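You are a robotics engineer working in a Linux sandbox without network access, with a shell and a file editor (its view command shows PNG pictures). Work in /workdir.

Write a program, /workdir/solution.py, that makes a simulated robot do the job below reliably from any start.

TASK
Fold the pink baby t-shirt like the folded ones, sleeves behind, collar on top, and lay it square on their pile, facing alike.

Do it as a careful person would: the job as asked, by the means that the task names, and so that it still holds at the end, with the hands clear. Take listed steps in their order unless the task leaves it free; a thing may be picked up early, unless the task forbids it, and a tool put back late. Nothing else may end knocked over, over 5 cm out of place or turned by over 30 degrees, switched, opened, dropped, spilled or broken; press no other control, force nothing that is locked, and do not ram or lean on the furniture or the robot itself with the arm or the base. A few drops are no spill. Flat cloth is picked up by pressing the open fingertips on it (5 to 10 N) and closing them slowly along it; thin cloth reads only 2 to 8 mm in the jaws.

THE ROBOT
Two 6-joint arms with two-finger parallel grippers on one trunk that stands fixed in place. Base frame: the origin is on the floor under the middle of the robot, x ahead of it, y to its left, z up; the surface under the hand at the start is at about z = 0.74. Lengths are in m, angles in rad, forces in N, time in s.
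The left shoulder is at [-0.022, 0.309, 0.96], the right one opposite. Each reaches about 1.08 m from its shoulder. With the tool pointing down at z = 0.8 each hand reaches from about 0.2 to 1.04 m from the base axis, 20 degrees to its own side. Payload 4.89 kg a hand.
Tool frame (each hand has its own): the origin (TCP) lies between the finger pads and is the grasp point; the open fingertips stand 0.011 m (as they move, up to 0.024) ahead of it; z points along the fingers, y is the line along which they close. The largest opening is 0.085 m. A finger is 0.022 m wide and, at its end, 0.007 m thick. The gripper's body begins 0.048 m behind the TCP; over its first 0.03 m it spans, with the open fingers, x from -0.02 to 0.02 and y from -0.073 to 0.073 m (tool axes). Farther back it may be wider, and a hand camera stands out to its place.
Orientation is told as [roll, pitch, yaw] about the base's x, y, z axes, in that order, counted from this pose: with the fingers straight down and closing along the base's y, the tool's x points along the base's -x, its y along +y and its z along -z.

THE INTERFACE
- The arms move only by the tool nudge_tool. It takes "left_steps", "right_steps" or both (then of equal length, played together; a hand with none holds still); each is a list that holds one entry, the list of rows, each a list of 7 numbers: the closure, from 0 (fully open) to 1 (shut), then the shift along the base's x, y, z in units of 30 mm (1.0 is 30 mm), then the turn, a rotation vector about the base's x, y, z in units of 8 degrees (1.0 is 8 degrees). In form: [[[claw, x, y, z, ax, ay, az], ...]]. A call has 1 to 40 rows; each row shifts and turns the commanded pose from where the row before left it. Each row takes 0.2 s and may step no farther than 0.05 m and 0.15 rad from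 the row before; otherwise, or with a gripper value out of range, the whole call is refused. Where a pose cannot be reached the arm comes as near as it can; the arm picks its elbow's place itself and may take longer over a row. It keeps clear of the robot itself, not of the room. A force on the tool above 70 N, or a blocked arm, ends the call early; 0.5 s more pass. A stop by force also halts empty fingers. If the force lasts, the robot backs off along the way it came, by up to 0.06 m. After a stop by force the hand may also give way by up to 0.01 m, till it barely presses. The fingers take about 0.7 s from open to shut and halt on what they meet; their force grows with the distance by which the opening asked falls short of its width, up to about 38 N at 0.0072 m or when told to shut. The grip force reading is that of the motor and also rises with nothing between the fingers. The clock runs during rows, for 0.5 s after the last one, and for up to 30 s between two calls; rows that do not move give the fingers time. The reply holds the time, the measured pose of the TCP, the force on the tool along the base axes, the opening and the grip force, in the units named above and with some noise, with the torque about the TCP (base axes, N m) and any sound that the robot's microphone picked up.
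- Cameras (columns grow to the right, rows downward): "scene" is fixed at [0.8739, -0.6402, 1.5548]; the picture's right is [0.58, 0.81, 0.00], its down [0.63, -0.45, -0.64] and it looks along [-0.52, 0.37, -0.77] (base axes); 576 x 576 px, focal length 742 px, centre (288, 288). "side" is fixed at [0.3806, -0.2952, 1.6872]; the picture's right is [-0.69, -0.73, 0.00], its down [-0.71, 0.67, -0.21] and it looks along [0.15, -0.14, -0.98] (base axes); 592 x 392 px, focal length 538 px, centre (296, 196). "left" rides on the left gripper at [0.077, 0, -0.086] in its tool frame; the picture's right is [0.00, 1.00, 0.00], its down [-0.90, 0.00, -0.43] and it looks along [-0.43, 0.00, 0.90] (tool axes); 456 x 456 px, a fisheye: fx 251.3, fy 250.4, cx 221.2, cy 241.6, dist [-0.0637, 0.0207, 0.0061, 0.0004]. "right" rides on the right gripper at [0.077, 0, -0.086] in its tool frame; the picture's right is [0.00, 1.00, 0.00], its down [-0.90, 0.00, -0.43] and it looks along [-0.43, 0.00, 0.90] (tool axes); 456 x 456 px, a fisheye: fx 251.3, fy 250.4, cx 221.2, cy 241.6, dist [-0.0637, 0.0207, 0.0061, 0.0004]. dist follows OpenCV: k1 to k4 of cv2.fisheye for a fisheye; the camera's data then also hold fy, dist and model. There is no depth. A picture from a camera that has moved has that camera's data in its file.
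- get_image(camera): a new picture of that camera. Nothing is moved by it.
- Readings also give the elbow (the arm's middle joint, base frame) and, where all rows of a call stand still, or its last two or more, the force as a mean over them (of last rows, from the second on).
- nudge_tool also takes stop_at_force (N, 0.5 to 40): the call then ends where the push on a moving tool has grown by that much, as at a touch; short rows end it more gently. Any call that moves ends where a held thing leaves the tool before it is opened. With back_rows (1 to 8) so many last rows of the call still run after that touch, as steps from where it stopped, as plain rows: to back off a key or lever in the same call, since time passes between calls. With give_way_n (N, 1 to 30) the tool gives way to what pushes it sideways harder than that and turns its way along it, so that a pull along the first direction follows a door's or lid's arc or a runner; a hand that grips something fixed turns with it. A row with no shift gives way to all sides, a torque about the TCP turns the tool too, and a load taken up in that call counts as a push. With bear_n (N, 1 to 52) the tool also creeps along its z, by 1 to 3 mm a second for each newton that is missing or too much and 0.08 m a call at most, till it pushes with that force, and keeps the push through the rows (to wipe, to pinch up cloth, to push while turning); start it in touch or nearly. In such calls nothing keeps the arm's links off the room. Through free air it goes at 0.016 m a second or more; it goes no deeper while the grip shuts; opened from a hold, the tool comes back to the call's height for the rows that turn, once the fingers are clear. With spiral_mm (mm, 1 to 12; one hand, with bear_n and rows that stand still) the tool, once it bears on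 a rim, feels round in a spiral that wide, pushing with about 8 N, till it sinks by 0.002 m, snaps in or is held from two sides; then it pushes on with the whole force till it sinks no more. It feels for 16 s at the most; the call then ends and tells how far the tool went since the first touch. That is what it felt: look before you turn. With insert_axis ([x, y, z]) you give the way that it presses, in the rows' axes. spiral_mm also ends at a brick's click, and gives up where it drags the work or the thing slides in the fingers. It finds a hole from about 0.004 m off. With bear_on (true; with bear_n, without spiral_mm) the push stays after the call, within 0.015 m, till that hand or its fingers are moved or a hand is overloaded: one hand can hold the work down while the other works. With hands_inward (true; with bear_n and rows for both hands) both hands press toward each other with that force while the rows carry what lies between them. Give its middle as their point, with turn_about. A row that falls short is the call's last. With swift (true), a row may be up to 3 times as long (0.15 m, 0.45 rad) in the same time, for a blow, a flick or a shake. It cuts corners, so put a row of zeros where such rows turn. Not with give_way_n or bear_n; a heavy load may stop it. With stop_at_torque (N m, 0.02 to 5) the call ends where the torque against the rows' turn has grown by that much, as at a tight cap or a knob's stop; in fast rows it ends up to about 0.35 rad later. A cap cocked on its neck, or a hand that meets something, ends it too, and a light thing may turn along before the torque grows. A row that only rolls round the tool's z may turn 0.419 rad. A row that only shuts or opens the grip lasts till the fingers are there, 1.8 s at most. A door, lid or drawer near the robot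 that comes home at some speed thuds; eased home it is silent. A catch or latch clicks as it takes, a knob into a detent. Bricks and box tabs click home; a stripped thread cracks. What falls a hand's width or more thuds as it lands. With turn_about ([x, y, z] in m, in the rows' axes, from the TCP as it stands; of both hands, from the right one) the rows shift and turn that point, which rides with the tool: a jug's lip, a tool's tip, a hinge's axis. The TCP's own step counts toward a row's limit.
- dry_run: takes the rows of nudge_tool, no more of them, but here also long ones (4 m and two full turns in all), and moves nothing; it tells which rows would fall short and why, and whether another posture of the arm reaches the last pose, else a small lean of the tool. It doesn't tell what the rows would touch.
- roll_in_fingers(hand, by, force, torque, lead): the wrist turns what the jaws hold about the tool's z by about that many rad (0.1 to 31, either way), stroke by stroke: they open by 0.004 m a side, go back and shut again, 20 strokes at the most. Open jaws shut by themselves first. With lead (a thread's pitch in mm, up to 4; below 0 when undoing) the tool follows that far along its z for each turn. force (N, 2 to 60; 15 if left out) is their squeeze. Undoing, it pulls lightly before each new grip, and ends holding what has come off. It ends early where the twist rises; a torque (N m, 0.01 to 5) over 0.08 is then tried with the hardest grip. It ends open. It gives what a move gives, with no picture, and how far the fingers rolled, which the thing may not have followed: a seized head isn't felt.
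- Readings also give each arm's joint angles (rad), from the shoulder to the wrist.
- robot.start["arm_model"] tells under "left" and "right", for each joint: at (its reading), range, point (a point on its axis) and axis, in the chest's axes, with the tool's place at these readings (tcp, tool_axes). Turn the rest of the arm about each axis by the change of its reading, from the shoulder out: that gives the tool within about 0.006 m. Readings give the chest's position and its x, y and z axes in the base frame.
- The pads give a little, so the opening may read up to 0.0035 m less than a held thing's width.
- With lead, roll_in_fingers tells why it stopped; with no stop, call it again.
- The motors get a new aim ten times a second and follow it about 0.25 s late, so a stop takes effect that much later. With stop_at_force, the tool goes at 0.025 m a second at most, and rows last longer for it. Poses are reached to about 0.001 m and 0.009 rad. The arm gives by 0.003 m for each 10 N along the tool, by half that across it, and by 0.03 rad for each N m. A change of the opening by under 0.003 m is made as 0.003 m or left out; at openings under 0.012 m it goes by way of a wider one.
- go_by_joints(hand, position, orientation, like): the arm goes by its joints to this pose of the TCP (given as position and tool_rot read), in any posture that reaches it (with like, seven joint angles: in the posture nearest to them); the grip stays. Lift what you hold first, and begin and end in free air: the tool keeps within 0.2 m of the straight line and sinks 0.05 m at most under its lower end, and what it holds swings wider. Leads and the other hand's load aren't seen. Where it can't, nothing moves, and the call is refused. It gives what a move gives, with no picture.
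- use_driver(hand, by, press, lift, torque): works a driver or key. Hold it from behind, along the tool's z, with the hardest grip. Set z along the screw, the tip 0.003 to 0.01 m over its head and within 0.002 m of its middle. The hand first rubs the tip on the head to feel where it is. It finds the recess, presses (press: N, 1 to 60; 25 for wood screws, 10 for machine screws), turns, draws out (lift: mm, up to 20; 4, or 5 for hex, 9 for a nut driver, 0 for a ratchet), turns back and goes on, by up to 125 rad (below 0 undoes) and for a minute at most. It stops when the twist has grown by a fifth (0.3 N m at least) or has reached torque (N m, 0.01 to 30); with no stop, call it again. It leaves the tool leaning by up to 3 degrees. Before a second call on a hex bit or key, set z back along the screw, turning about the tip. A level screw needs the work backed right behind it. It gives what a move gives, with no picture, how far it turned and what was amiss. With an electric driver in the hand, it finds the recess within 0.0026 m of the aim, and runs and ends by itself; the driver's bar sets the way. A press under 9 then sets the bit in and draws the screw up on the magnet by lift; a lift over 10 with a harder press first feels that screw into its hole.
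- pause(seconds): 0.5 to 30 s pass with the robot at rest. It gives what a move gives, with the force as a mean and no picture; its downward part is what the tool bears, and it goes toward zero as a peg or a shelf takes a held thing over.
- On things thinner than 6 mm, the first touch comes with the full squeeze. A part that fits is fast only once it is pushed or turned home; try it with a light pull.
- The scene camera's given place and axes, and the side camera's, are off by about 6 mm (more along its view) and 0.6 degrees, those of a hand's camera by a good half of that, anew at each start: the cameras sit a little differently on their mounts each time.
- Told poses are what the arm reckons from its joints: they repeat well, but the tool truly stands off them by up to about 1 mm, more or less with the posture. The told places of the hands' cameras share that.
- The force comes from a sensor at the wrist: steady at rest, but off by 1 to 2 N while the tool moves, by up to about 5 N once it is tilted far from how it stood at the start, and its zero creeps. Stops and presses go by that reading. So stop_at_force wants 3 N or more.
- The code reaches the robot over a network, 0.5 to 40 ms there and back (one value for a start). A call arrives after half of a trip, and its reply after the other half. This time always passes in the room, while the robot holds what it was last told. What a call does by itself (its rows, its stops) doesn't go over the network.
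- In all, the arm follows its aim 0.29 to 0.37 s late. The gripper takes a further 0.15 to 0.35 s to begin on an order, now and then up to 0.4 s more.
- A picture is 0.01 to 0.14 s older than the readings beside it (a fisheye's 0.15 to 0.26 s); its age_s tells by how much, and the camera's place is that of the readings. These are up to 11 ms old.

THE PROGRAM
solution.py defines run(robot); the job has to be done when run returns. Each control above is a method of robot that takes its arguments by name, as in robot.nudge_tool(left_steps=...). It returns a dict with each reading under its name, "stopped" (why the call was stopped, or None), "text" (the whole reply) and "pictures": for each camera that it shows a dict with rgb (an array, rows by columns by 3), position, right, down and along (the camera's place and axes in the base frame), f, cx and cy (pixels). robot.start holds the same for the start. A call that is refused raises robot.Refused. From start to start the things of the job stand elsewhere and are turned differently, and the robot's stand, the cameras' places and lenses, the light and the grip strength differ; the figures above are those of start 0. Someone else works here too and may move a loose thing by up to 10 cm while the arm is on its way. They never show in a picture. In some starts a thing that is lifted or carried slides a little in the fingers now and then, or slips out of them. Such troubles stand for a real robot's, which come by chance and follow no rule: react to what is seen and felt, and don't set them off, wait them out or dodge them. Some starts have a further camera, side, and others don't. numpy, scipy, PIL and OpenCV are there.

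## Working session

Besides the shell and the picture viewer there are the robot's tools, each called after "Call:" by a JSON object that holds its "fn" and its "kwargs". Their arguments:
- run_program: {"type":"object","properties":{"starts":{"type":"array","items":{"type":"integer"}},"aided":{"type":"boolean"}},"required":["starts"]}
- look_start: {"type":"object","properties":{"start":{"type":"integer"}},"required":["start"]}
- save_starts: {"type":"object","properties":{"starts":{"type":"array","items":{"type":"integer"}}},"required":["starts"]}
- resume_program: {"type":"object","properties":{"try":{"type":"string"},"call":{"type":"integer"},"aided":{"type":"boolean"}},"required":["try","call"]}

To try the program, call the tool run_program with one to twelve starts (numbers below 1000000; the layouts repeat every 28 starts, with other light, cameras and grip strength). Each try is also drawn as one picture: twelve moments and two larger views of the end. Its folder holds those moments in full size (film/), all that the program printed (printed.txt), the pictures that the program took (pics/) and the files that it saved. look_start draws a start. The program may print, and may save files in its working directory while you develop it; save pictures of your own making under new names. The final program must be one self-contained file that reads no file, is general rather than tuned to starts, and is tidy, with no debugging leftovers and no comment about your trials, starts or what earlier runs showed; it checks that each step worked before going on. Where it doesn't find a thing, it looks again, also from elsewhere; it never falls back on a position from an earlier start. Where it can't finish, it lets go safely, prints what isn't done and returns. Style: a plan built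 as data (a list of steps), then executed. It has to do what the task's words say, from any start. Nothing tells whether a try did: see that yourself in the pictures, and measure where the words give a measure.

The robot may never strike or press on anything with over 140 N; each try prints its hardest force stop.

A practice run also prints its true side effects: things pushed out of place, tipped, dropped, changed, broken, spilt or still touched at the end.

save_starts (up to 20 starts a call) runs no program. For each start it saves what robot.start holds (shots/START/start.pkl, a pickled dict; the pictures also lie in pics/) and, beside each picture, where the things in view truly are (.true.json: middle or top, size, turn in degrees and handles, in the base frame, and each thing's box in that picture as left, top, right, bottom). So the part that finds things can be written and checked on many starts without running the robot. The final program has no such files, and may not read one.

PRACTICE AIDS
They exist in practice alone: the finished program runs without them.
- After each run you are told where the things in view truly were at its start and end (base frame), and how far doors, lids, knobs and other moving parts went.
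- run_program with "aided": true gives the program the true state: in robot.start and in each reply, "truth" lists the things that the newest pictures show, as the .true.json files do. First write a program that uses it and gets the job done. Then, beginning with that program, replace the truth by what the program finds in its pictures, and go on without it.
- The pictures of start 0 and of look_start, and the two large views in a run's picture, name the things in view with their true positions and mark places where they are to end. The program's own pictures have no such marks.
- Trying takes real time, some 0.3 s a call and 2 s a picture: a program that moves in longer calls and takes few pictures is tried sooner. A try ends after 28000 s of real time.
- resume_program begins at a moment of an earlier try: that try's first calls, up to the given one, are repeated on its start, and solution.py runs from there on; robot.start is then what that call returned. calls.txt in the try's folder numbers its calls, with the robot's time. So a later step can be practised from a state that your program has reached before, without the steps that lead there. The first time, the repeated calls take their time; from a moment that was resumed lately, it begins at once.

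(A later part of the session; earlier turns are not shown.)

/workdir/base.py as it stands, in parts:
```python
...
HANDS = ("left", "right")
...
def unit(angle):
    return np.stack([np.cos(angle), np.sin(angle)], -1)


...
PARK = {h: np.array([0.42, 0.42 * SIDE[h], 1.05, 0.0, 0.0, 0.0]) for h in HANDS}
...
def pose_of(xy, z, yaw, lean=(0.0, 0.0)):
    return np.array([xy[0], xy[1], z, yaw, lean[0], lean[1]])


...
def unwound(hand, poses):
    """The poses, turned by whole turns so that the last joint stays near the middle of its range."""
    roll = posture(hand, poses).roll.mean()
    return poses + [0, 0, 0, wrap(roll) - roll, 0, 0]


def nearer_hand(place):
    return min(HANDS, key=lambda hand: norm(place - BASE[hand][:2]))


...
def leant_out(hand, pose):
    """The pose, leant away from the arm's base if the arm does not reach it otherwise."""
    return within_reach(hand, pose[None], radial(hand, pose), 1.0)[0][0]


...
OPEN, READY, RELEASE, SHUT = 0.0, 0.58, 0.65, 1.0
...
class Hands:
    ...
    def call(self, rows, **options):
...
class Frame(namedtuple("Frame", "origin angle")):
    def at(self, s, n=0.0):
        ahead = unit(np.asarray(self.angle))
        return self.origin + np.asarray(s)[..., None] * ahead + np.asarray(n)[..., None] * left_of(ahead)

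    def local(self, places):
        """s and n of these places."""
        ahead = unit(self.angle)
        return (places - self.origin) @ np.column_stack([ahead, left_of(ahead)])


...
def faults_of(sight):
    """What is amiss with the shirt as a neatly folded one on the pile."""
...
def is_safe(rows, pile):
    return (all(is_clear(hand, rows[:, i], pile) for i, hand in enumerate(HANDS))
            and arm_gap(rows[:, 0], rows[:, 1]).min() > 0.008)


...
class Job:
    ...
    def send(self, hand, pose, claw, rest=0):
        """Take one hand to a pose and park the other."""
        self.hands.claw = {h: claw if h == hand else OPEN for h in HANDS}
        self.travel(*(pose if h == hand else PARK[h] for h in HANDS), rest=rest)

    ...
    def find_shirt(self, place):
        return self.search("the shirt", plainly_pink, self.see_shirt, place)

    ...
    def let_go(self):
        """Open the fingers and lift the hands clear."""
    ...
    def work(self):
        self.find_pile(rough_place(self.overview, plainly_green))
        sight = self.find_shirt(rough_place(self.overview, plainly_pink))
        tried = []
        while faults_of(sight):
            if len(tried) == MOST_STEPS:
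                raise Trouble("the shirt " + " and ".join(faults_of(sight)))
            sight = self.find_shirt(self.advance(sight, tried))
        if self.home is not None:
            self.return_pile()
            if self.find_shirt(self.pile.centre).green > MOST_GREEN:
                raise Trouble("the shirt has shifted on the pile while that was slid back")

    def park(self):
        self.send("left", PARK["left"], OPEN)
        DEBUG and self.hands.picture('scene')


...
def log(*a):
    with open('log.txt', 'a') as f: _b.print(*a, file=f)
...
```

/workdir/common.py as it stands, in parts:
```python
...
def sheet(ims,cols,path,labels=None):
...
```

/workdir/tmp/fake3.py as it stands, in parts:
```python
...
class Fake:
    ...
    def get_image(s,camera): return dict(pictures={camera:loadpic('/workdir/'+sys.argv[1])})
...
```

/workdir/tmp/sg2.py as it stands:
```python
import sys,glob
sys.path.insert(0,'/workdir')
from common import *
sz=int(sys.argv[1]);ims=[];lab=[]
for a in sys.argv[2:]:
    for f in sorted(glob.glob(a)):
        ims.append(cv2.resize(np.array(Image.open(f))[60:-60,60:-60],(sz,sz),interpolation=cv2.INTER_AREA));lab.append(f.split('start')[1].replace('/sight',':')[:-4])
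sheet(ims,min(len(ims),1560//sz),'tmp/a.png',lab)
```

View /workdir/tmp/a.png

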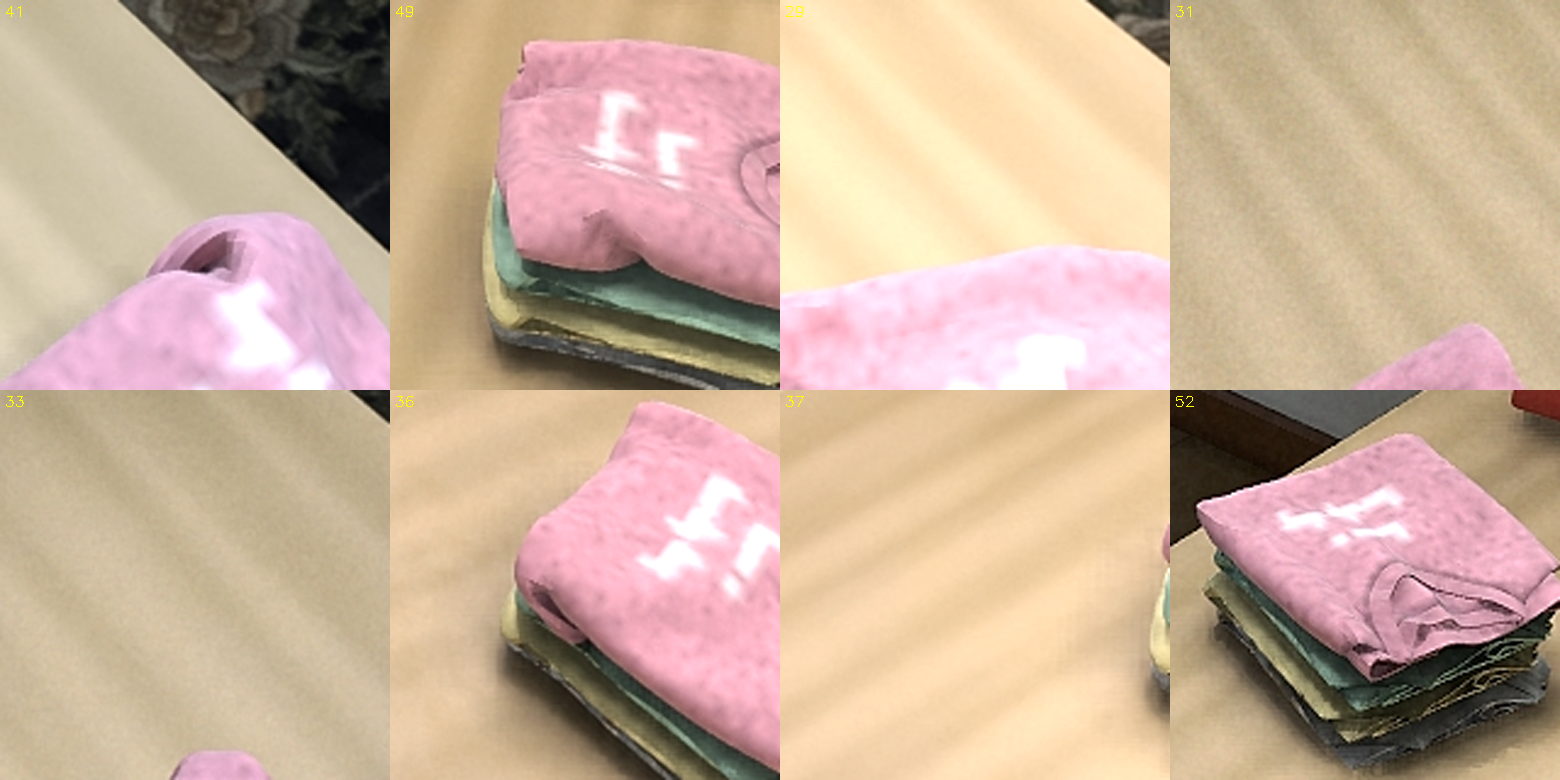

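```bash
cd /workdir; ls runs/038_start41/film; python - <<'E'
from common import *
print(Image.open('runs/038_start41/film.png').size)
import glob
for f in sorted(glob.glob('runs/038_start41/film/*'))[-3:]: print(f,Image.open(f).size)
E
```

```text
00_0s.png
01_17s.png
02_41s.png
03_54s.png
04_67s.png
05_92s.png
06_105s.png
07_130s.png
08_146s.png
09_163s.png
10_201s.png
11_206s.png
(1280, 1000)
runs/038_start41/film/09_163s.png (640, 400)
runs/038_start41/film/10_201s.png (640, 400)
runs/038_start41/film/11_206s.png (640, 400)
```

View /workdir/runs/038_start36/film.png

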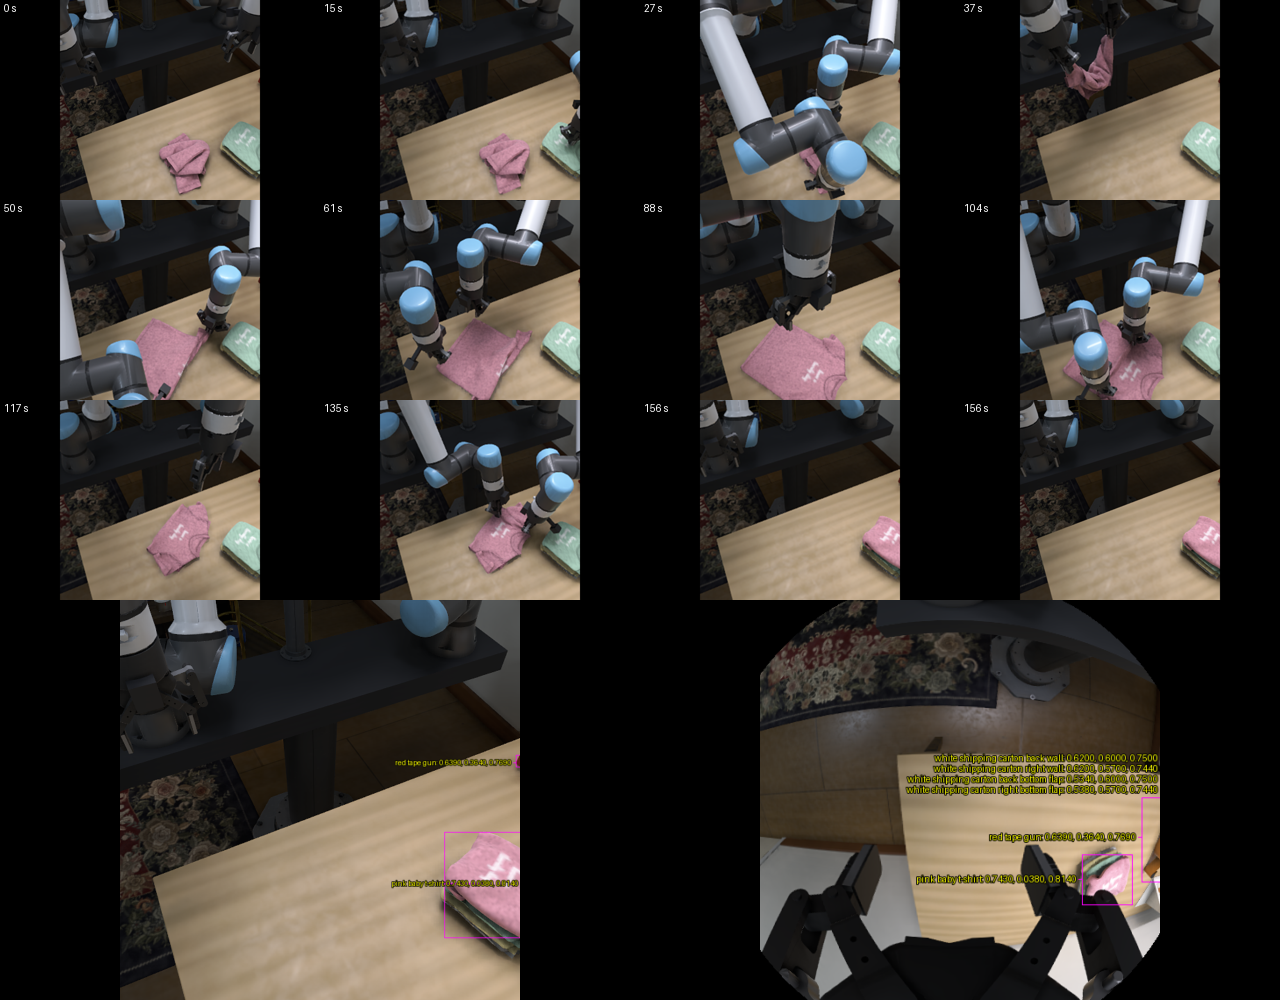

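```bash
cd /workdir; cat shots/0/pics/000_scene.true.json | head -50; cat >> src/debug.py <<'E'
def debug_end(job):
    pass
E
sed -i "s/        DEBUG and self.hands.picture('scene')/        DEBUG and self.hands.picture('scene')/; s/^        if self.home is not None:$/        DEBUG and debug_end(self)\n        if self.home is not None:/" src/h_job.py; ./mk.sh; cat > tmp/exp_pat.py <<'E'

def oblique(job, tag):
    from PIL import Image
    c=job.pile.centre; F=job.pile.frame
    far=-np.sign(F.local(job.held)[:,1].mean())
    corner=F.at(0.05,far*0.03)
    for k,ang in enumerate((F.angle, F.angle-far*np.pi/2)):
        d=unit(ang)      # looking direction
        best=None
        for hand in HANDS:
            for lean in (1.0,0.8,0.6,0.4):
                for flip in (np.pi,0):
                    p=unwound(hand,pose_of(corner-d*0.13,job.pile.top+0.045,ang+flip,lean*d))
                    rows=np.array([[p if h==hand else PARK[h] for h in HANDS]])
                    if best is None and flip==0 and is_safe(rows,job.pile): best=hand,p
        if best is None: log('no oblique',k); continue
        try:
            up=best[1]+[0,0,0.1,0,0,0]
            job.send(best[0],up,OPEN); job.send(best[0],best[1],OPEN,rest=2)
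            r=job.hands.robot.get_image(camera=best[0])
            Image.fromarray(r['pictures'][best[0]]['rgb']).save(f'ob_{k}_{tag}.png')
            log('TRUTH',tag,k,[(t['centre'],t['size'],t['yaw']) for t in r.get('truth',[]) if 'pink' in t['name']] if isinstance(r.get('truth'),list) else r.get('truth'))
            job.send(best[0],up,OPEN)
        except Trouble as t: log('TROUBLE',t)
def debug_end(job):
    oblique(job,'a')
    F=job.pile.frame; far=-np.sign(F.local(job.held)[:,1].mean())
    place=F.at(0.03,far*0.06); hand=nearer_hand(place)
    try:
        for z in (0.10,0.035):
            job.send(hand,leant_out(hand,unwound(hand,pose_of(place,job.pile.top+z,F.angle+np.pi/2))),0.75)
        job.hands.call({hand: [[0.75]+[0.0]*6]*8}, bear_n=8)
        job.let_go()
    except Trouble as t: log('TROUBLE',t)
    oblique(job,'b')
    faults_of(job.find_shirt(job.pile.centre))
E
cat base.py tmp/exp_pat.py > solution.py; python -c "import solution"
```

```text
{"time_s": 0.0, "things": [{"name": "pink baby t-shirt", "centre": [0.663, -0.352, 0.76], "corners": [[0.565, -0.393, 0.759], [0.713, -0.464, 0.749], [0.737, -0.344, 0.752], [0.586, -0.272, 0.744]], "top_z": 0.798, "own_corners": [[0.597, -0.389, 0.741], [0.647, -0.428, 0.744], [0.704, -0.456, 0.741], [0.597, -0.271, 0.743]], "lies_open": 0.28, "neck": [0.692, -0.365, 0.741], "box": [297, 421, 459, 576]}, {"name": "folded baby t-shirt", "centre": [0.608, -0.139, 0.79], "size": [0.163, 0.178, 0.02], "yaw": -92.0, "tilt": 0, "foot_top_z": [0.78, 0.8], "box": [404, 300, 566, 439]}, {"name": "folded baby t-shirt", "centre": [0.609, -0.148, 0.77], "size": [0.163, 0.178, 0.02], "yaw": -91.0, "tilt": 0, "foot_top_z": [0.758, 0.782], "box": [398, 349, 555, 450]}, {"name": "folded baby t-shirt", "centre": [0.615, -0.144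, 0.75], "size": [0.163, 0.178, 0.02], "yaw": -94.0, "tilt": 0, "foot_top_z": [0.738, 0.762], "box": [403, 366, 560, 458]}]}
```

Call:
{"fn": "run_program", "kwargs": {"starts": [79,69,64,77,59,76], "aided": true}}

```text
start 79: the program crashed; ended at 174 s after 65 calls; force stops 0; side effects: shirt pile was pushed out of place; picture: runs/039_start79/film.png
truly, at the start (base frame, m): pink baby t-shirt middle [0.759, 0.057, 0.76], its own corners (two of the hem, then the upper outer ends) [[0.693, 0.02, 0.741], [0.743, -0.019, 0.744], [0.8, -0.047, 0.741], [0.693, 0.138, 0.743]], the middle of its top edge [0.788, 0.044, 0.741], 28% lying open; folded baby t-shirt middle [0.815, 0.355, 0.79], turned -100.0 degrees; folded baby t-shirt middle [0.815, 0.341, 0.77], turned -99.0 degrees; folded baby t-shirt middle [0.822, 0.344, 0.75], turned -102.0 degrees
truly, at the end (base frame, m): pink baby t-shirt middle [0.771, 0.117, 0.814], its own corners (two of the hem, then the upper outer ends) [[0.833, 0.119, 0.802], [0.799, 0.062, 0.809], [0.794, 0.133, 0.811], [0.801, 0.098, 0.801]], the middle of its top edge [0.854, 0.084, 0.798], 30% lying open; folded baby t-shirt middle [0.768, 0.119, 0.79], turned -105.0 degrees; folded baby t-shirt middle [0.77, 0.108, 0.77], turned -103.0 degrees; folded baby t-shirt middle [0.774, 0.111, 0.75], turned -106.0 degrees
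truly, parts that move: white shipping carton right top flap turns from 90 (shut) to 0 (open) degrees: -0 at the start, -0 to -0 on the way, -0 at the end; white shipping carton right wall turns from 90 (shut) to 0 (open) degrees: 2 at the start, 2 to 2 on the way, 2 at the end; white shipping carton back top flap turns from 90 (shut) to 0 (open) degrees: 0 at the start, 0 to 0 on the way, 0 at the end; white shipping carton back wall turns from 90 (shut) to 0 (open) degrees: 178 at the start, 178 to 178 on the way, 178 at the end; white shipping carton right bottom flap turns from 90 (shut) to 0 (open) degrees: -0 at the start, -0 to -0 on the way, -0 at the end
Traceback (most recent call last):
  File "solution.py", line 1209, in run
    part()
    ~~~~^^
  File "solution.py", line 1194, in work
    DEBUG and debug_end(self)
              ~~~~~~~~~^^^^^^
  File "solution.py", line 1266, in debug_end
    oblique(job,'a')
    ~~~~~~~^^^^^^^^^
  File "solution.py", line 1262, in oblique
    log('TRUTH',tag,k,[(t['centre'],t['size'],t['yaw']) for t in r.get('truth',[]) if 'pink' in t['name']] if isinstance(r.get('truth'),list) else r.get('truth'))
                                    ~^^^^^^^^
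KeyError: 'size'

start 69: the program crashed; ended at 280 s after 98 calls; force stops 0; side effects: none; picture: runs/039_start69/film.png
truly, at the start (base frame, m): pink baby t-shirt middle [0.726, -0.336, 0.76], its own corners (two of the hem, then the upper outer ends) [[0.7, -0.406, 0.741], [0.764, -0.403, 0.744], [0.825, -0.387, 0.741], [0.624, -0.316, 0.743]], the middle of its top edge [0.757, -0.326, 0.741], 28% lying open; folded baby t-shirt middle [0.628, -0.042, 0.79], turned -87.0 degrees; folded baby t-shirt middle [0.632, -0.047, 0.77], turned -86.0 degrees; folded baby t-shirt middle [0.637, -0.042, 0.75], turned -88.0 degrees; red tape gun middle [0.689, 0.214, 0.769], turned 10.0 degrees
truly, at the end (base frame, m): pink baby t-shirt middle [0.627, -0.05, 0.812], its own corners (two of the hem, then the upper outer ends) [[0.704, -0.012, 0.809], [0.692, -0.061, 0.801], [0.638, -0.011, 0.801], [0.645, -0.062, 0.813]], the middle of its top edge [0.713, -0.047, 0.806], 29% lying open; folded baby t-shirt middle [0.629, -0.043, 0.79], turned -87.0 degrees; folded baby t-shirt middle [0.633, -0.048, 0.77], turned -86.0 degrees; folded baby t-shirt middle [0.638, -0.043, 0.75], turned -88.0 degrees; red tape gun middle [0.689, 0.214, 0.769], turned 10.0 degrees
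truly, parts that move: white shipping carton back bottom flap turns from 90 (shut) to 0 (open) degrees: 0 at the start, 0 to 0 on the way, 0 at the end; white shipping carton right bottom flap turns from 90 (shut) to 0 (open) degrees: -0 at the start, -0 to -0 on the way, -0 at the end; white shipping carton front bottom flap turns from 90 (shut) to 0 (open) degrees: 0 at the start, 0 to 0 on the way, 0 at the end; white shipping carton back wall turns from 90 (shut) to 0 (open) degrees: 178 at the start, 178 to 178 on the way, 178 at the end; white shipping carton right wall turns from 90 (shut) to 0 (open) degrees: 2 at the start, 2 to 2 on the way, 2 at the end; white shipping carton left bottom flap turns from 90 (shut) to 0 (open) degrees: 0 at the start, 0 to 0 on the way, 0 at the end
Traceback (most recent call last):
  File "solution.py", line 1209, in run
    part()
    ~~~~^^
  File "solution.py", line 1194, in work
    DEBUG and debug_end(self)
              ~~~~~~~~~^^^^^^
  File "solution.py", line 1266, in debug_end
    oblique(job,'a')
    ~~~~~~~^^^^^^^^^
  File "solution.py", line 1262, in oblique
    log('TRUTH',tag,k,[(t['centre'],t['size'],t['yaw']) for t in r.get('truth',[]) if 'pink' in t['name']] if isinstance(r.get('truth'),list) else r.get('truth'))
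                                    ~^^^^^^^^
KeyError: 'size'

start 64: the program crashed; ended at 147 s after 60 calls; force stops 0; side effects: none; picture: runs/039_start64/film.png
truly, at the start (base frame, m): pink baby t-shirt middle [0.687, -0.182, 0.76], its own corners (two of the hem, then the upper outer ends) [[0.641, -0.242, 0.741], [0.703, -0.257, 0.744], [0.767, -0.26, 0.741], [0.594, -0.133, 0.743]], the middle of its top edge [0.719, -0.182, 0.741], 28% lying open; folded baby t-shirt middle [0.749, 0.04, 0.79], turned -67.0 degrees; folded baby t-shirt middle [0.753, 0.037, 0.77], turned -66.0 degrees; folded baby t-shirt middle [0.756, 0.046, 0.75], turned -69.0 degrees; red tape gun middle [0.639, 0.364, 0.769], turned 10.0 degrees
truly, at the end (base frame, m): pink baby t-shirt middle [0.742, 0.031, 0.814], its own corners (two of the hem, then the upper outer ends) [[0.797, 0.079, 0.802], [0.797, 0.045, 0.802], [0.739, 0.066, 0.801], [0.765, 0.011, 0.81]], the middle of its top edge [0.828, 0.07, 0.802], 30% lying open; folded baby t-shirt middle [0.749, 0.04, 0.79], turned -67.0 degrees; folded baby t-shirt middle [0.753, 0.038, 0.77], turned -66.0 degrees; folded baby t-shirt middle [0.756, 0.046, 0.75], turned -69.0 degrees
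truly, parts that move: white shipping carton right bottom flap turns from 90 (shut) to 0 (open) degrees: -0 at the start, -0 to -0 on the way, -0 at the end; white shipping carton back bottom flap turns from 90 (shut) to 0 (open) degrees: 0 at the start, 0 to 0 on the way, 0 at the end; white shipping carton right wall turns from 90 (shut) to 0 (open) degrees: 2 at the start, 2 to 2 on the way, 2 at the end; white shipping carton back wall turns from 90 (shut) to 0 (open) degrees: 178 at the start, 178 to 178 on the way, 178 at the end
Traceback (most recent call last):
  File "solution.py", line 1209, in run
    part()
    ~~~~^^
  File "solution.py", line 1194, in work
    DEBUG and debug_end(self)
              ~~~~~~~~~^^^^^^
  File "solution.py", line 1266, in debug_end
    oblique(job,'a')
    ~~~~~~~^^^^^^^^^
  File "solution.py", line 1262, in oblique
    log('TRUTH',tag,k,[(t['centre'],t['size'],t['yaw']) for t in r.get('truth',[]) if 'pink' in t['name']] if isinstance(r.get('truth'),list) else r.get('truth'))
                                    ~^^^^^^^^
KeyError: 'size'

start 77: the program crashed; ended at 165 s after 60 calls; force stops 0; side effects: none; picture: runs/039_start77/film.png
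truly, at the start (base frame, m): pink baby t-shirt middle [0.763, -0.355, 0.76], its own corners (two of the hem, then the upper outer ends) [[0.716, -0.414, 0.741], [0.777, -0.431, 0.744], [0.841, -0.435, 0.741], [0.672, -0.305, 0.743]], the middle of its top edge [0.795, -0.356, 0.741], 28% lying open; folded baby t-shirt middle [0.76, -0.039, 0.79], turned -85.0 degrees; folded baby t-shirt middle [0.764, -0.043, 0.77], turned -84.0 degrees; folded baby t-shirt middle [0.769, -0.038, 0.75], turned -86.0 degrees
truly, at the end (base frame, m): pink baby t-shirt middle [0.761, -0.043, 0.815], its own corners (two of the hem, then the upper outer ends) [[0.836, -0.013, 0.802], [0.814, -0.054, 0.804], [0.785, -0.019, 0.801], [0.777, -0.072, 0.823]], the middle of its top edge [0.849, -0.036, 0.804], 29% lying open; folded baby t-shirt middle [0.76, -0.04, 0.79], turned -85.0 degrees; folded baby t-shirt middle [0.764, -0.043, 0.77], turned -83.0 degrees; folded baby t-shirt middle [0.769, -0.039, 0.75], turned -86.0 degrees; red tape gun middle [0.689, 0.264, 0.769], turned 10.0 degrees
truly, parts that move: white shipping carton back bottom flap turns from 90 (shut) to 0 (open) degrees: 0 at the start, 0 to 0 on the way, 0 at the end; white shipping carton right bottom flap turns from 90 (shut) to 0 (open) degrees: -0 at the start, -0 to -0 on the way, -0 at the end; white shipping carton right wall turns from 90 (shut) to 0 (open) degrees: 2 at the start, 2 to 2 on the way, 2 at the end; white shipping carton back wall turns from 90 (shut) to 0 (open) degrees: 178 at the start, 178 to 178 on the way, 178 at the end; white shipping carton front bottom flap turns from 90 (shut) to 0 (open) degrees: 0 at the start, 0 to 0 on the way, 0 at the end; white shipping carton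 left bottom flap turns from 90 (shut) to 0 (open) degrees: 0 at the start, 0 to 0 on the way, 0 at the end
Traceback (most recent call last):
  File "solution.py", line 1209, in run
    part()
    ~~~~^^
  File "solution.py", line 1194, in work
    DEBUG and debug_end(self)
              ~~~~~~~~~^^^^^^
  File "solution.py", line 1266, in debug_end
    oblique(job,'a')
    ~~~~~~~^^^^^^^^^
  File "solution.py", line 1262, in oblique
    log('TRUTH',tag,k,[(t['centre'],t['size'],t['yaw']) for t in r.get('truth',[]) if 'pink' in t['name']] if isinstance(r.get('truth'),list) else r.get('truth'))
                                    ~^^^^^^^^
KeyError: 'size'

start 59: the program crashed; ended at 160 s after 60 calls; force stops 0; side effects: none; picture: runs/039_start59/film.png
truly, at the start (base frame, m): pink baby t-shirt middle [0.614, -0.329, 0.76], its own corners (two of the hem, then the upper outer ends) [[0.575, -0.394, 0.741], [0.637, -0.403, 0.744], [0.701, -0.399, 0.741], [0.517, -0.29, 0.743]], the middle of its top edge [0.646, -0.326, 0.741], 28% lying open; folded baby t-shirt middle [0.769, 0.029, 0.79], turned -94.0 degrees; folded baby t-shirt middle [0.77, 0.019, 0.77], turned -93.0 degrees; folded baby t-shirt middle [0.776, 0.022, 0.75], turned -96.0 degrees; red tape gun middle [0.639, 0.264, 0.769], turned 10.0 degrees
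truly, at the end (base frame, m): pink baby t-shirt middle [0.766, 0.039, 0.811], its own corners (two of the hem, then the upper outer ends) [[0.839, 0.061, 0.802], [0.829, 0.001, 0.804], [0.771, 0.071, 0.809], [0.789, 0.022, 0.801]], the middle of its top edge [0.855, 0.019, 0.806], 30% lying open; folded baby t-shirt middle [0.77, 0.03, 0.79], turned -94.0 degrees; folded baby t-shirt middle [0.771, 0.02, 0.77], turned -93.0 degrees; folded baby t-shirt middle [0.776, 0.024, 0.75], turned -96.0 degrees; red tape gun middle [0.639, 0.264, 0.769], turned 10.0 degrees; white shipping carton right wall middle [0.62, 0.47, 0.744], turned to 2.0 degrees (shut 90.0, open 0.0); white shipping carton right top flap middle [0.702, 0.47, 0.744], turned to -0.0 degrees (shut 90.0, open 0.0); white shipping carton back wall middle [0.62, 0.5, 0.75], turned to 178.0 degrees (shut 90.0, open 0.0)
truly, parts that move: white shipping carton right top flap turns from 90 (shut) to 0 (open) degrees: -0 at the start, -0 to -0 on the way, -0 at the end; white shipping carton back bottom flap turns from 90 (shut) to 0 (open) degrees: 0 at the start, 0 to 0 on the way, 0 at the end; white shipping carton right bottom flap turns from 90 (shut) to 0 (open) degrees: -0 at the start, -0 to -0 on the way, -0 at the end; white shipping carton right wall turns from 90 (shut) to 0 (open) degrees: 2 at the start, 2 to 2 on the way, 2 at the end; white shipping carton back wall turns from 90 (shut) to 0 (open) degrees: 178 at the start, 178 to 178 on the way, 178 at the end; white shipping carton back top flap turns from 90 (shut) to 0 (open) degrees: 0 at the start, 0 to 0 on the way, 0 at the end; white shipping carton left bottom flap turns from 90 (shut) to 0 (open) degrees: 0 at the start, 0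 to 0 on the way, 0 at the end; white shipping carton front bottom flap turns from 90 (shut) to 0 (open) degrees: 0 at the start, 0 to 0 on the way, 0 at the end
Traceback (most recent call last):
  File "solution.py", line 1209, in run
    part()
    ~~~~^^
  File "solution.py", line 1194, in work
    DEBUG and debug_end(self)
              ~~~~~~~~~^^^^^^
  File "solution.py", line 1266, in debug_end
    oblique(job,'a')
    ~~~~~~~^^^^^^^^^
  File "solution.py", line 1262, in oblique
    log('TRUTH',tag,k,[(t['centre'],t['size'],t['yaw']) for t in r.get('truth',[]) if 'pink' in t['name']] if isinstance(r.get('truth'),list) else r.get('truth'))
                                    ~^^^^^^^^
KeyError: 'size'

start 76: the program crashed; ended at 178 s after 64 calls; force stops 0; side effects: shirt pile was pushed out of place; picture: runs/039_start76/film.png
truly, at the start (base frame, m): pink baby t-shirt middle [0.804, -0.065, 0.76], its own corners (two of the hem, then the upper outer ends) [[0.758, -0.124, 0.741], [0.82, -0.14, 0.744], [0.883, -0.143, 0.741], [0.712, -0.016, 0.743]], the middle of its top edge [0.836, -0.065, 0.741], 28% lying open; folded baby t-shirt middle [0.845, 0.216, 0.79], turned -111.0 degrees; folded baby t-shirt middle [0.843, 0.2, 0.77], turned -110.0 degrees; folded baby t-shirt middle [0.85, 0.205, 0.75], turned -113.0 degrees
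truly, at the end (base frame, m): pink baby t-shirt middle [0.79, 0.107, 0.814], its own corners (two of the hem, then the upper outer ends) [[0.869, 0.09, 0.802], [0.846, 0.05, 0.802], [0.807, 0.137, 0.811], [0.811, 0.074, 0.801]], the middle of its top edge [0.861, 0.055, 0.805], 29% lying open; folded baby t-shirt middle [0.795, 0.104, 0.79], turned -116.0 degrees; folded baby t-shirt middle [0.795, 0.095, 0.77], turned -115.0 degrees; folded baby t-shirt middle [0.801, 0.099, 0.75], turned -117.0 degrees; red tape gun middle [0.789, 0.564, 0.769], turned 10.0 degrees
Traceback (most recent call last):
  File "solution.py", line 1209, in run
    part()
    ~~~~^^
  File "solution.py", line 1194, in work
    DEBUG and debug_end(self)
              ~~~~~~~~~^^^^^^
  File "solution.py", line 1266, in debug_end
    oblique(job,'a')
    ~~~~~~~^^^^^^^^^
  File "solution.py", line 1262, in oblique
    log('TRUTH',tag,k,[(t['centre'],t['size'],t['yaw']) for t in r.get('truth',[]) if 'pink' in t['name']] if isinstance(r.get('truth'),list) else r.get('truth'))
                                    ~^^^^^^^^
KeyError: 'size'
```

```bash
cd /workdir; for s in 59 64 69 76 77 79; do echo == $s; grep -E "ROUTE|SIGHT|PACKET|SLIP|TROUBLE|TEXT|oblique" runs/039_start$s/log.txt | cut -c1-150; done; python - <<'E'
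from common import *
import glob
fs=sorted(glob.glob('runs/039_*/ob_*'))
sheet([np.array(Image.open(f)) for f in fs],3,'tmp/b.png',[f[14:] for f in fs])
E
python tmp/sg2.py 260 'runs/039_start69/sight*' 'runs/039_start[57][9]/sight0[45]*' 'runs/039_start[67][467]/sight0[45]*'
```

```text
== 59
SIGHT 1 centre [ 0.611 -0.332] area 0.0267 white 0.00000
ROUTE spread it by the cuffs: cost 0.34 pinch [[0.524, -0.306], [0.7, -0.385]] end [[0.574, -0.037], [0.84, -0.302]] lean pinch [ 0. 11.] max [14. 11.
SIGHT 2 centre [ 0.645 -0.233] area 0.0628 white 0.00000 hem 7.2 (0.574 -0.330 54)
ROUTE lay it flat by the hem: cost 0.28 pinch [[0.495, -0.254], [0.668, -0.382]] end [[0.476, -0.27], [0.583, -0.456]] lean pinch [0. 0.] max [19.  9.
SIGHT 3 centre [ 0.655 -0.294] area 0.0892 white 0.00150 hem 6.0 (0.509 -0.378 31) flat 6.9 (0.509 -0.379 30)
ROUTE fold the lower half behind: cost 1.20 pinch [[0.601, -0.204], [0.707, -0.386]] end [[0.603, -0.179], [0.498, -0.361]] lean pinch [0. 0.] max [24
SIGHT 4 centre [ 0.612 -0.302] area 0.0492 white 0.00153 hem 22.6 (0.703 -0.291 168) half 6.8 (0.538 -0.267 -29)
ROUTE fold the sleeves behind, onto the pile: cost 1.01 pinch [[0.522, -0.34], [0.628, -0.399]] end [[0.705, -0.023], [0.826, -0.029]] lean pinch [19.
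SIGHT 5 centre [0.771 0.043] area 0.0273 white 0.00153 half 30.0 (0.764 -0.038 87)
PACKET [0.181 0.164] [[-0.002, -0.008], [0.008, 0.013]] fill 0.917 green 0.0000 [0.07  0.003]
== 64
SIGHT 1 centre [ 0.685 -0.186] area 0.0263 white 0.00000
ROUTE spread it by the cuffs: cost 0.26 pinch [[0.6, -0.152], [0.768, -0.247]] end [[0.623, -0.048], [0.811, -0.374]] lean pinch [ 0. 11.] max [ 0. 11
SIGHT 2 centre [ 0.64  -0.256] area 0.0621 white 0.00000 hem 5.2 (0.545 -0.326 37)
ROUTE lay it flat by the hem: cost 0.16 pinch [[0.491, -0.228], [0.62, -0.406]] end [[0.475, -0.268], [0.585, -0.458]] lean pinch [0. 0.] max [19.  9.
SIGHT 3 centre [ 0.654 -0.292] area 0.0877 white 0.00099 hem 5.8 (0.512 -0.377 31) flat 8.8 (0.509 -0.378 30)
ROUTE fold the lower half behind: cost 0.45 pinch [[0.598, -0.204], [0.704, -0.385]] end [[0.499, -0.136], [0.604, -0.318]] lean pinch [0. 0.] max [0.
SIGHT 4 centre [ 0.612 -0.189] area 0.0479 white 0.00103 hem 18.4 (0.541 -0.235 31) half 7.3 (0.545 -0.235 31)
ROUTE fold the sleeves behind, onto the pile: cost 0.40 pinch [[0.626, -0.094], [0.523, -0.156]] end [[0.78, 0.118], [0.669, 0.07]] lean pinch [11. 11
SIGHT 5 centre [0.748 0.034] area 0.0266 white 0.00111
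PACKET [0.184 0.159] [[0.008, 0.004], [0.002, -0.004]] fill 0.907 green 0.0000 [ 0.072 -0.001]
== 69
SIGHT 1 centre [ 0.723 -0.344] area 0.0270 white 0.00000
ROUTE spread it by the cuffs: cost 1.72 pinch [[0.63, -0.336], [0.821, -0.378]] end [[0.663, -0.188], [0.851, -0.514]] lean pinch [18.  0.] max [28.  
SIGHT 2 centre [ 0.708 -0.385] area 0.0491 white 0.00000 hem 19.5 (0.783 -0.355 -154)
ROUTE shake it out by two corners: cost 5.64 pinch [[0.658, -0.196], [0.763, -0.32]] end [[0.517, -0.277], [0.705, -0.603]] lean pinch [0. 0.] max [24
   TEXT ["stopped in row 4 (right hand): the force on the tool changed by as much as was asked; the commanded pose now lies on the row's line, as far 
SIGHT 3 centre [ 0.641 -0.356] area 0.0315 white 0.00000 hem 23.8 (0.654 -0.304 -102)
SIGHT 4 centre [ 0.642 -0.357] area 0.0313 white 0.00000 hem 23.7 (0.654 -0.305 -103)
ROUTE shake it out by two corners: cost 7.36 pinch [[0.53, -0.296], [0.775, -0.359]] end [[0.517, -0.277], [0.705, -0.603]] lean pinch [0. 0.] max [24
SIGHT 5 centre [ 0.68  -0.388] area 0.0674 white 0.00004 hem 4.6 (0.784 -0.316 -147)
ROUTE lay it flat by the hem: cost 0.83 pinch [[0.713, -0.231], [0.835, -0.415]] end [[0.727, -0.19], [0.883, -0.347]] lean pinch [7. 0.] max [33.  0.
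SIGHT 6 centre [ 0.703 -0.373] area 0.0905 white 0.00000 hem 2.9 (0.821 -0.253 -134) flat 4.1 (0.821 -0.253 -134)
ROUTE lay it flat by the hem: cost 0.61 pinch [[0.731, -0.181], [0.895, -0.341]] end [[0.524, -0.237], [0.524, -0.466]] lean pinch [2. 0.] max [52.  5
SIGHT 7 centre [ 0.658 -0.356] area 0.0945 white 0.00127 hem 7.5 (0.484 -0.358 1) flat 6.3 (0.485 -0.359 1)
ROUTE fold the lower half behind: cost 0.68 pinch [[0.657, -0.251], [0.659, -0.461]] end [[0.551, -0.281], [0.699, -0.429]] lean pinch [0. 0.] max [9.
SIGHT 8 centre [ 0.672 -0.306] area 0.0493 white 0.00114 hem 26.8 (0.732 -0.246 -136) half 5.3 (0.613 -0.361 45)
ROUTE fold the sleeves behind, onto the pile: cost 0.44 pinch [[0.663, -0.209], [0.578, -0.295]] end [[0.684, 0.018], [0.563, 0.01]] lean pinch [11. 1
SIGHT 9 centre [ 0.63  -0.053] area 0.0272 white 0.00128
PACKET [0.181 0.164] [[0.001, 0.008], [0.005, -0.004]] fill 0.914 green 0.0000 [ 0.073 -0.006]
== 76
SIGHT 1 centre [ 0.805 -0.069] area 0.0275 white 0.00000
ROUTE spread it by the cuffs: cost 0.79 pinch [[0.718, -0.036], [0.888, -0.133]] end [[0.86, 0.069], [0.86, -0.307]] lean pinch [0. 0.] max [ 5. 14.] 
SIGHT 2 centre [ 0.766 -0.121] area 0.0681 white 0.00000 hem 4.0 (0.639 -0.132 5)
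ROUTE lay it flat by the hem: cost 0.38 pinch [[0.644, -0.02], [0.66, -0.242]] end [[0.614, -0.087], [0.725, -0.28]] lean pinch [0. 0.] max [24. 42.] 
SIGHT 3 centre [ 0.795 -0.113] area 0.0910 white 0.00145 hem 6.3 (0.650 -0.200 31) flat 5.2 (0.650 -0.200 30)
ROUTE fold the lower half behind: cost 1.23 pinch [[0.743, -0.025], [0.848, -0.207]] end [[0.854, -0.069], [0.672, -0.174]] lean pinch [0. 0.] max [61
SIGHT 4 centre [ 0.812 -0.18 ] area 0.0494 white 0.00142 hem 20.5 (0.761 -0.111 -59) half 6.6 (0.765 -0.112 -60)
ROUTE fold the sleeves behind, onto the pile: cost 0.54 pinch [[0.711, -0.169], [0.772, -0.273]] end [[0.713, 0.072], [0.822, 0.02]] lean pinch [11. 1
SIGHT 5 centre [0.793 0.101] area 0.0263 white 0.00128
PACKET [0.18 0.16] [[0.002, -0.0], [0.004, 0.0]] fill 0.911 green 0.0000 [ 0.067 -0.001]
== 77
SIGHT 1 centre [ 0.761 -0.364] area 0.0274 white 0.00000
ROUTE spread it by the cuffs: cost 1.42 pinch [[0.675, -0.327], [0.844, -0.428]] end [[0.663, -0.168], [0.851, -0.494]] lean pinch [34.  0.] max [36. 
SIGHT 2 centre [ 0.671 -0.371] area 0.0669 white 0.00029 hem 3.7 (0.570 -0.445 35)
ROUTE lay it flat by the hem: cost 0.40 pinch [[0.517, -0.345], [0.644, -0.528]] end [[0.514, -0.367], [0.625, -0.56]] lean pinch [0. 0.] max [33. 14.
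SIGHT 3 centre [ 0.692 -0.386] area 0.0943 white 0.00141 hem 2.6 (0.549 -0.481 32) flat 5.0 (0.550 -0.481 32)
ROUTE fold the lower half behind: cost 0.76 pinch [[0.639, -0.301], [0.751, -0.478]] end [[0.539, -0.276], [0.644, -0.458]] lean pinch [7. 0.] max [14
SIGHT 4 centre [ 0.652 -0.331] area 0.0500 white 0.00164 hem 23.3 (0.579 -0.376 30) half 8.4 (0.580 -0.370 29)
ROUTE fold the sleeves behind, onto the pile: cost 0.64 pinch [[0.669, -0.236], [0.563, -0.295]] end [[0.816, 0.022], [0.695, 0.01]] lean pinch [ 2. 1
SIGHT 5 centre [ 0.767 -0.046] area 0.0275 white 0.00135
PACKET [0.191 0.166] [[-0.002, 0.008], [0.018, -0.002]] fill 0.870 green 0.0000 [0.076 0.004]
== 79
SIGHT 1 centre [0.755 0.049] area 0.0267 white 0.00000
ROUTE spread it by the cuffs: cost 0.20 pinch [[0.691, 0.115], [0.805, -0.041]] end [[0.78, 0.169], [0.78, -0.207]] lean pinch [0. 0.] max [0. 9.] end
SIGHT 2 centre [ 0.68  -0.011] area 0.0646 white 0.00000 hem 3.5 (0.558 -0.023 5)
ROUTE lay it flat by the hem: cost 0.17 pinch [[0.562, 0.09], [0.58, -0.133]] end [[0.564, 0.1], [0.564, -0.124]] lean pinch [0. 0.] max [24. 19.] end
SIGHT 3 centre [ 0.703 -0.014] area 0.0888 white 0.00109 hem 4.8 (0.537 -0.013 0) flat 6.0 (0.536 -0.013 -0)
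ROUTE fold the lower half behind: cost 1.06 pinch [[0.703, 0.09], [0.702, -0.12]] end [[0.836, -0.044], [0.633, -0.098]] lean pinch [0. 0.] max [38.  
SIGHT 4 centre [ 0.747 -0.133] area 0.0506 white 0.00119 hem 20.2 (0.826 -0.191 120) half 7.1 (0.726 -0.055 -74)
ROUTE fold the sleeves behind, onto the pile: cost 0.70 pinch [[0.661, -0.097], [0.695, -0.213]] end [[0.696, 0.07], [0.813, 0.041]] lean pinch [19. 1
SIGHT 5 centre [0.776 0.113] area 0.0269 white 0.00163
PACKET [0.177 0.167] [[-0.006, 0.001], [0.009, 0.006]] fill 0.908 green 0.0000 [ 0.084 -0.   ]
```

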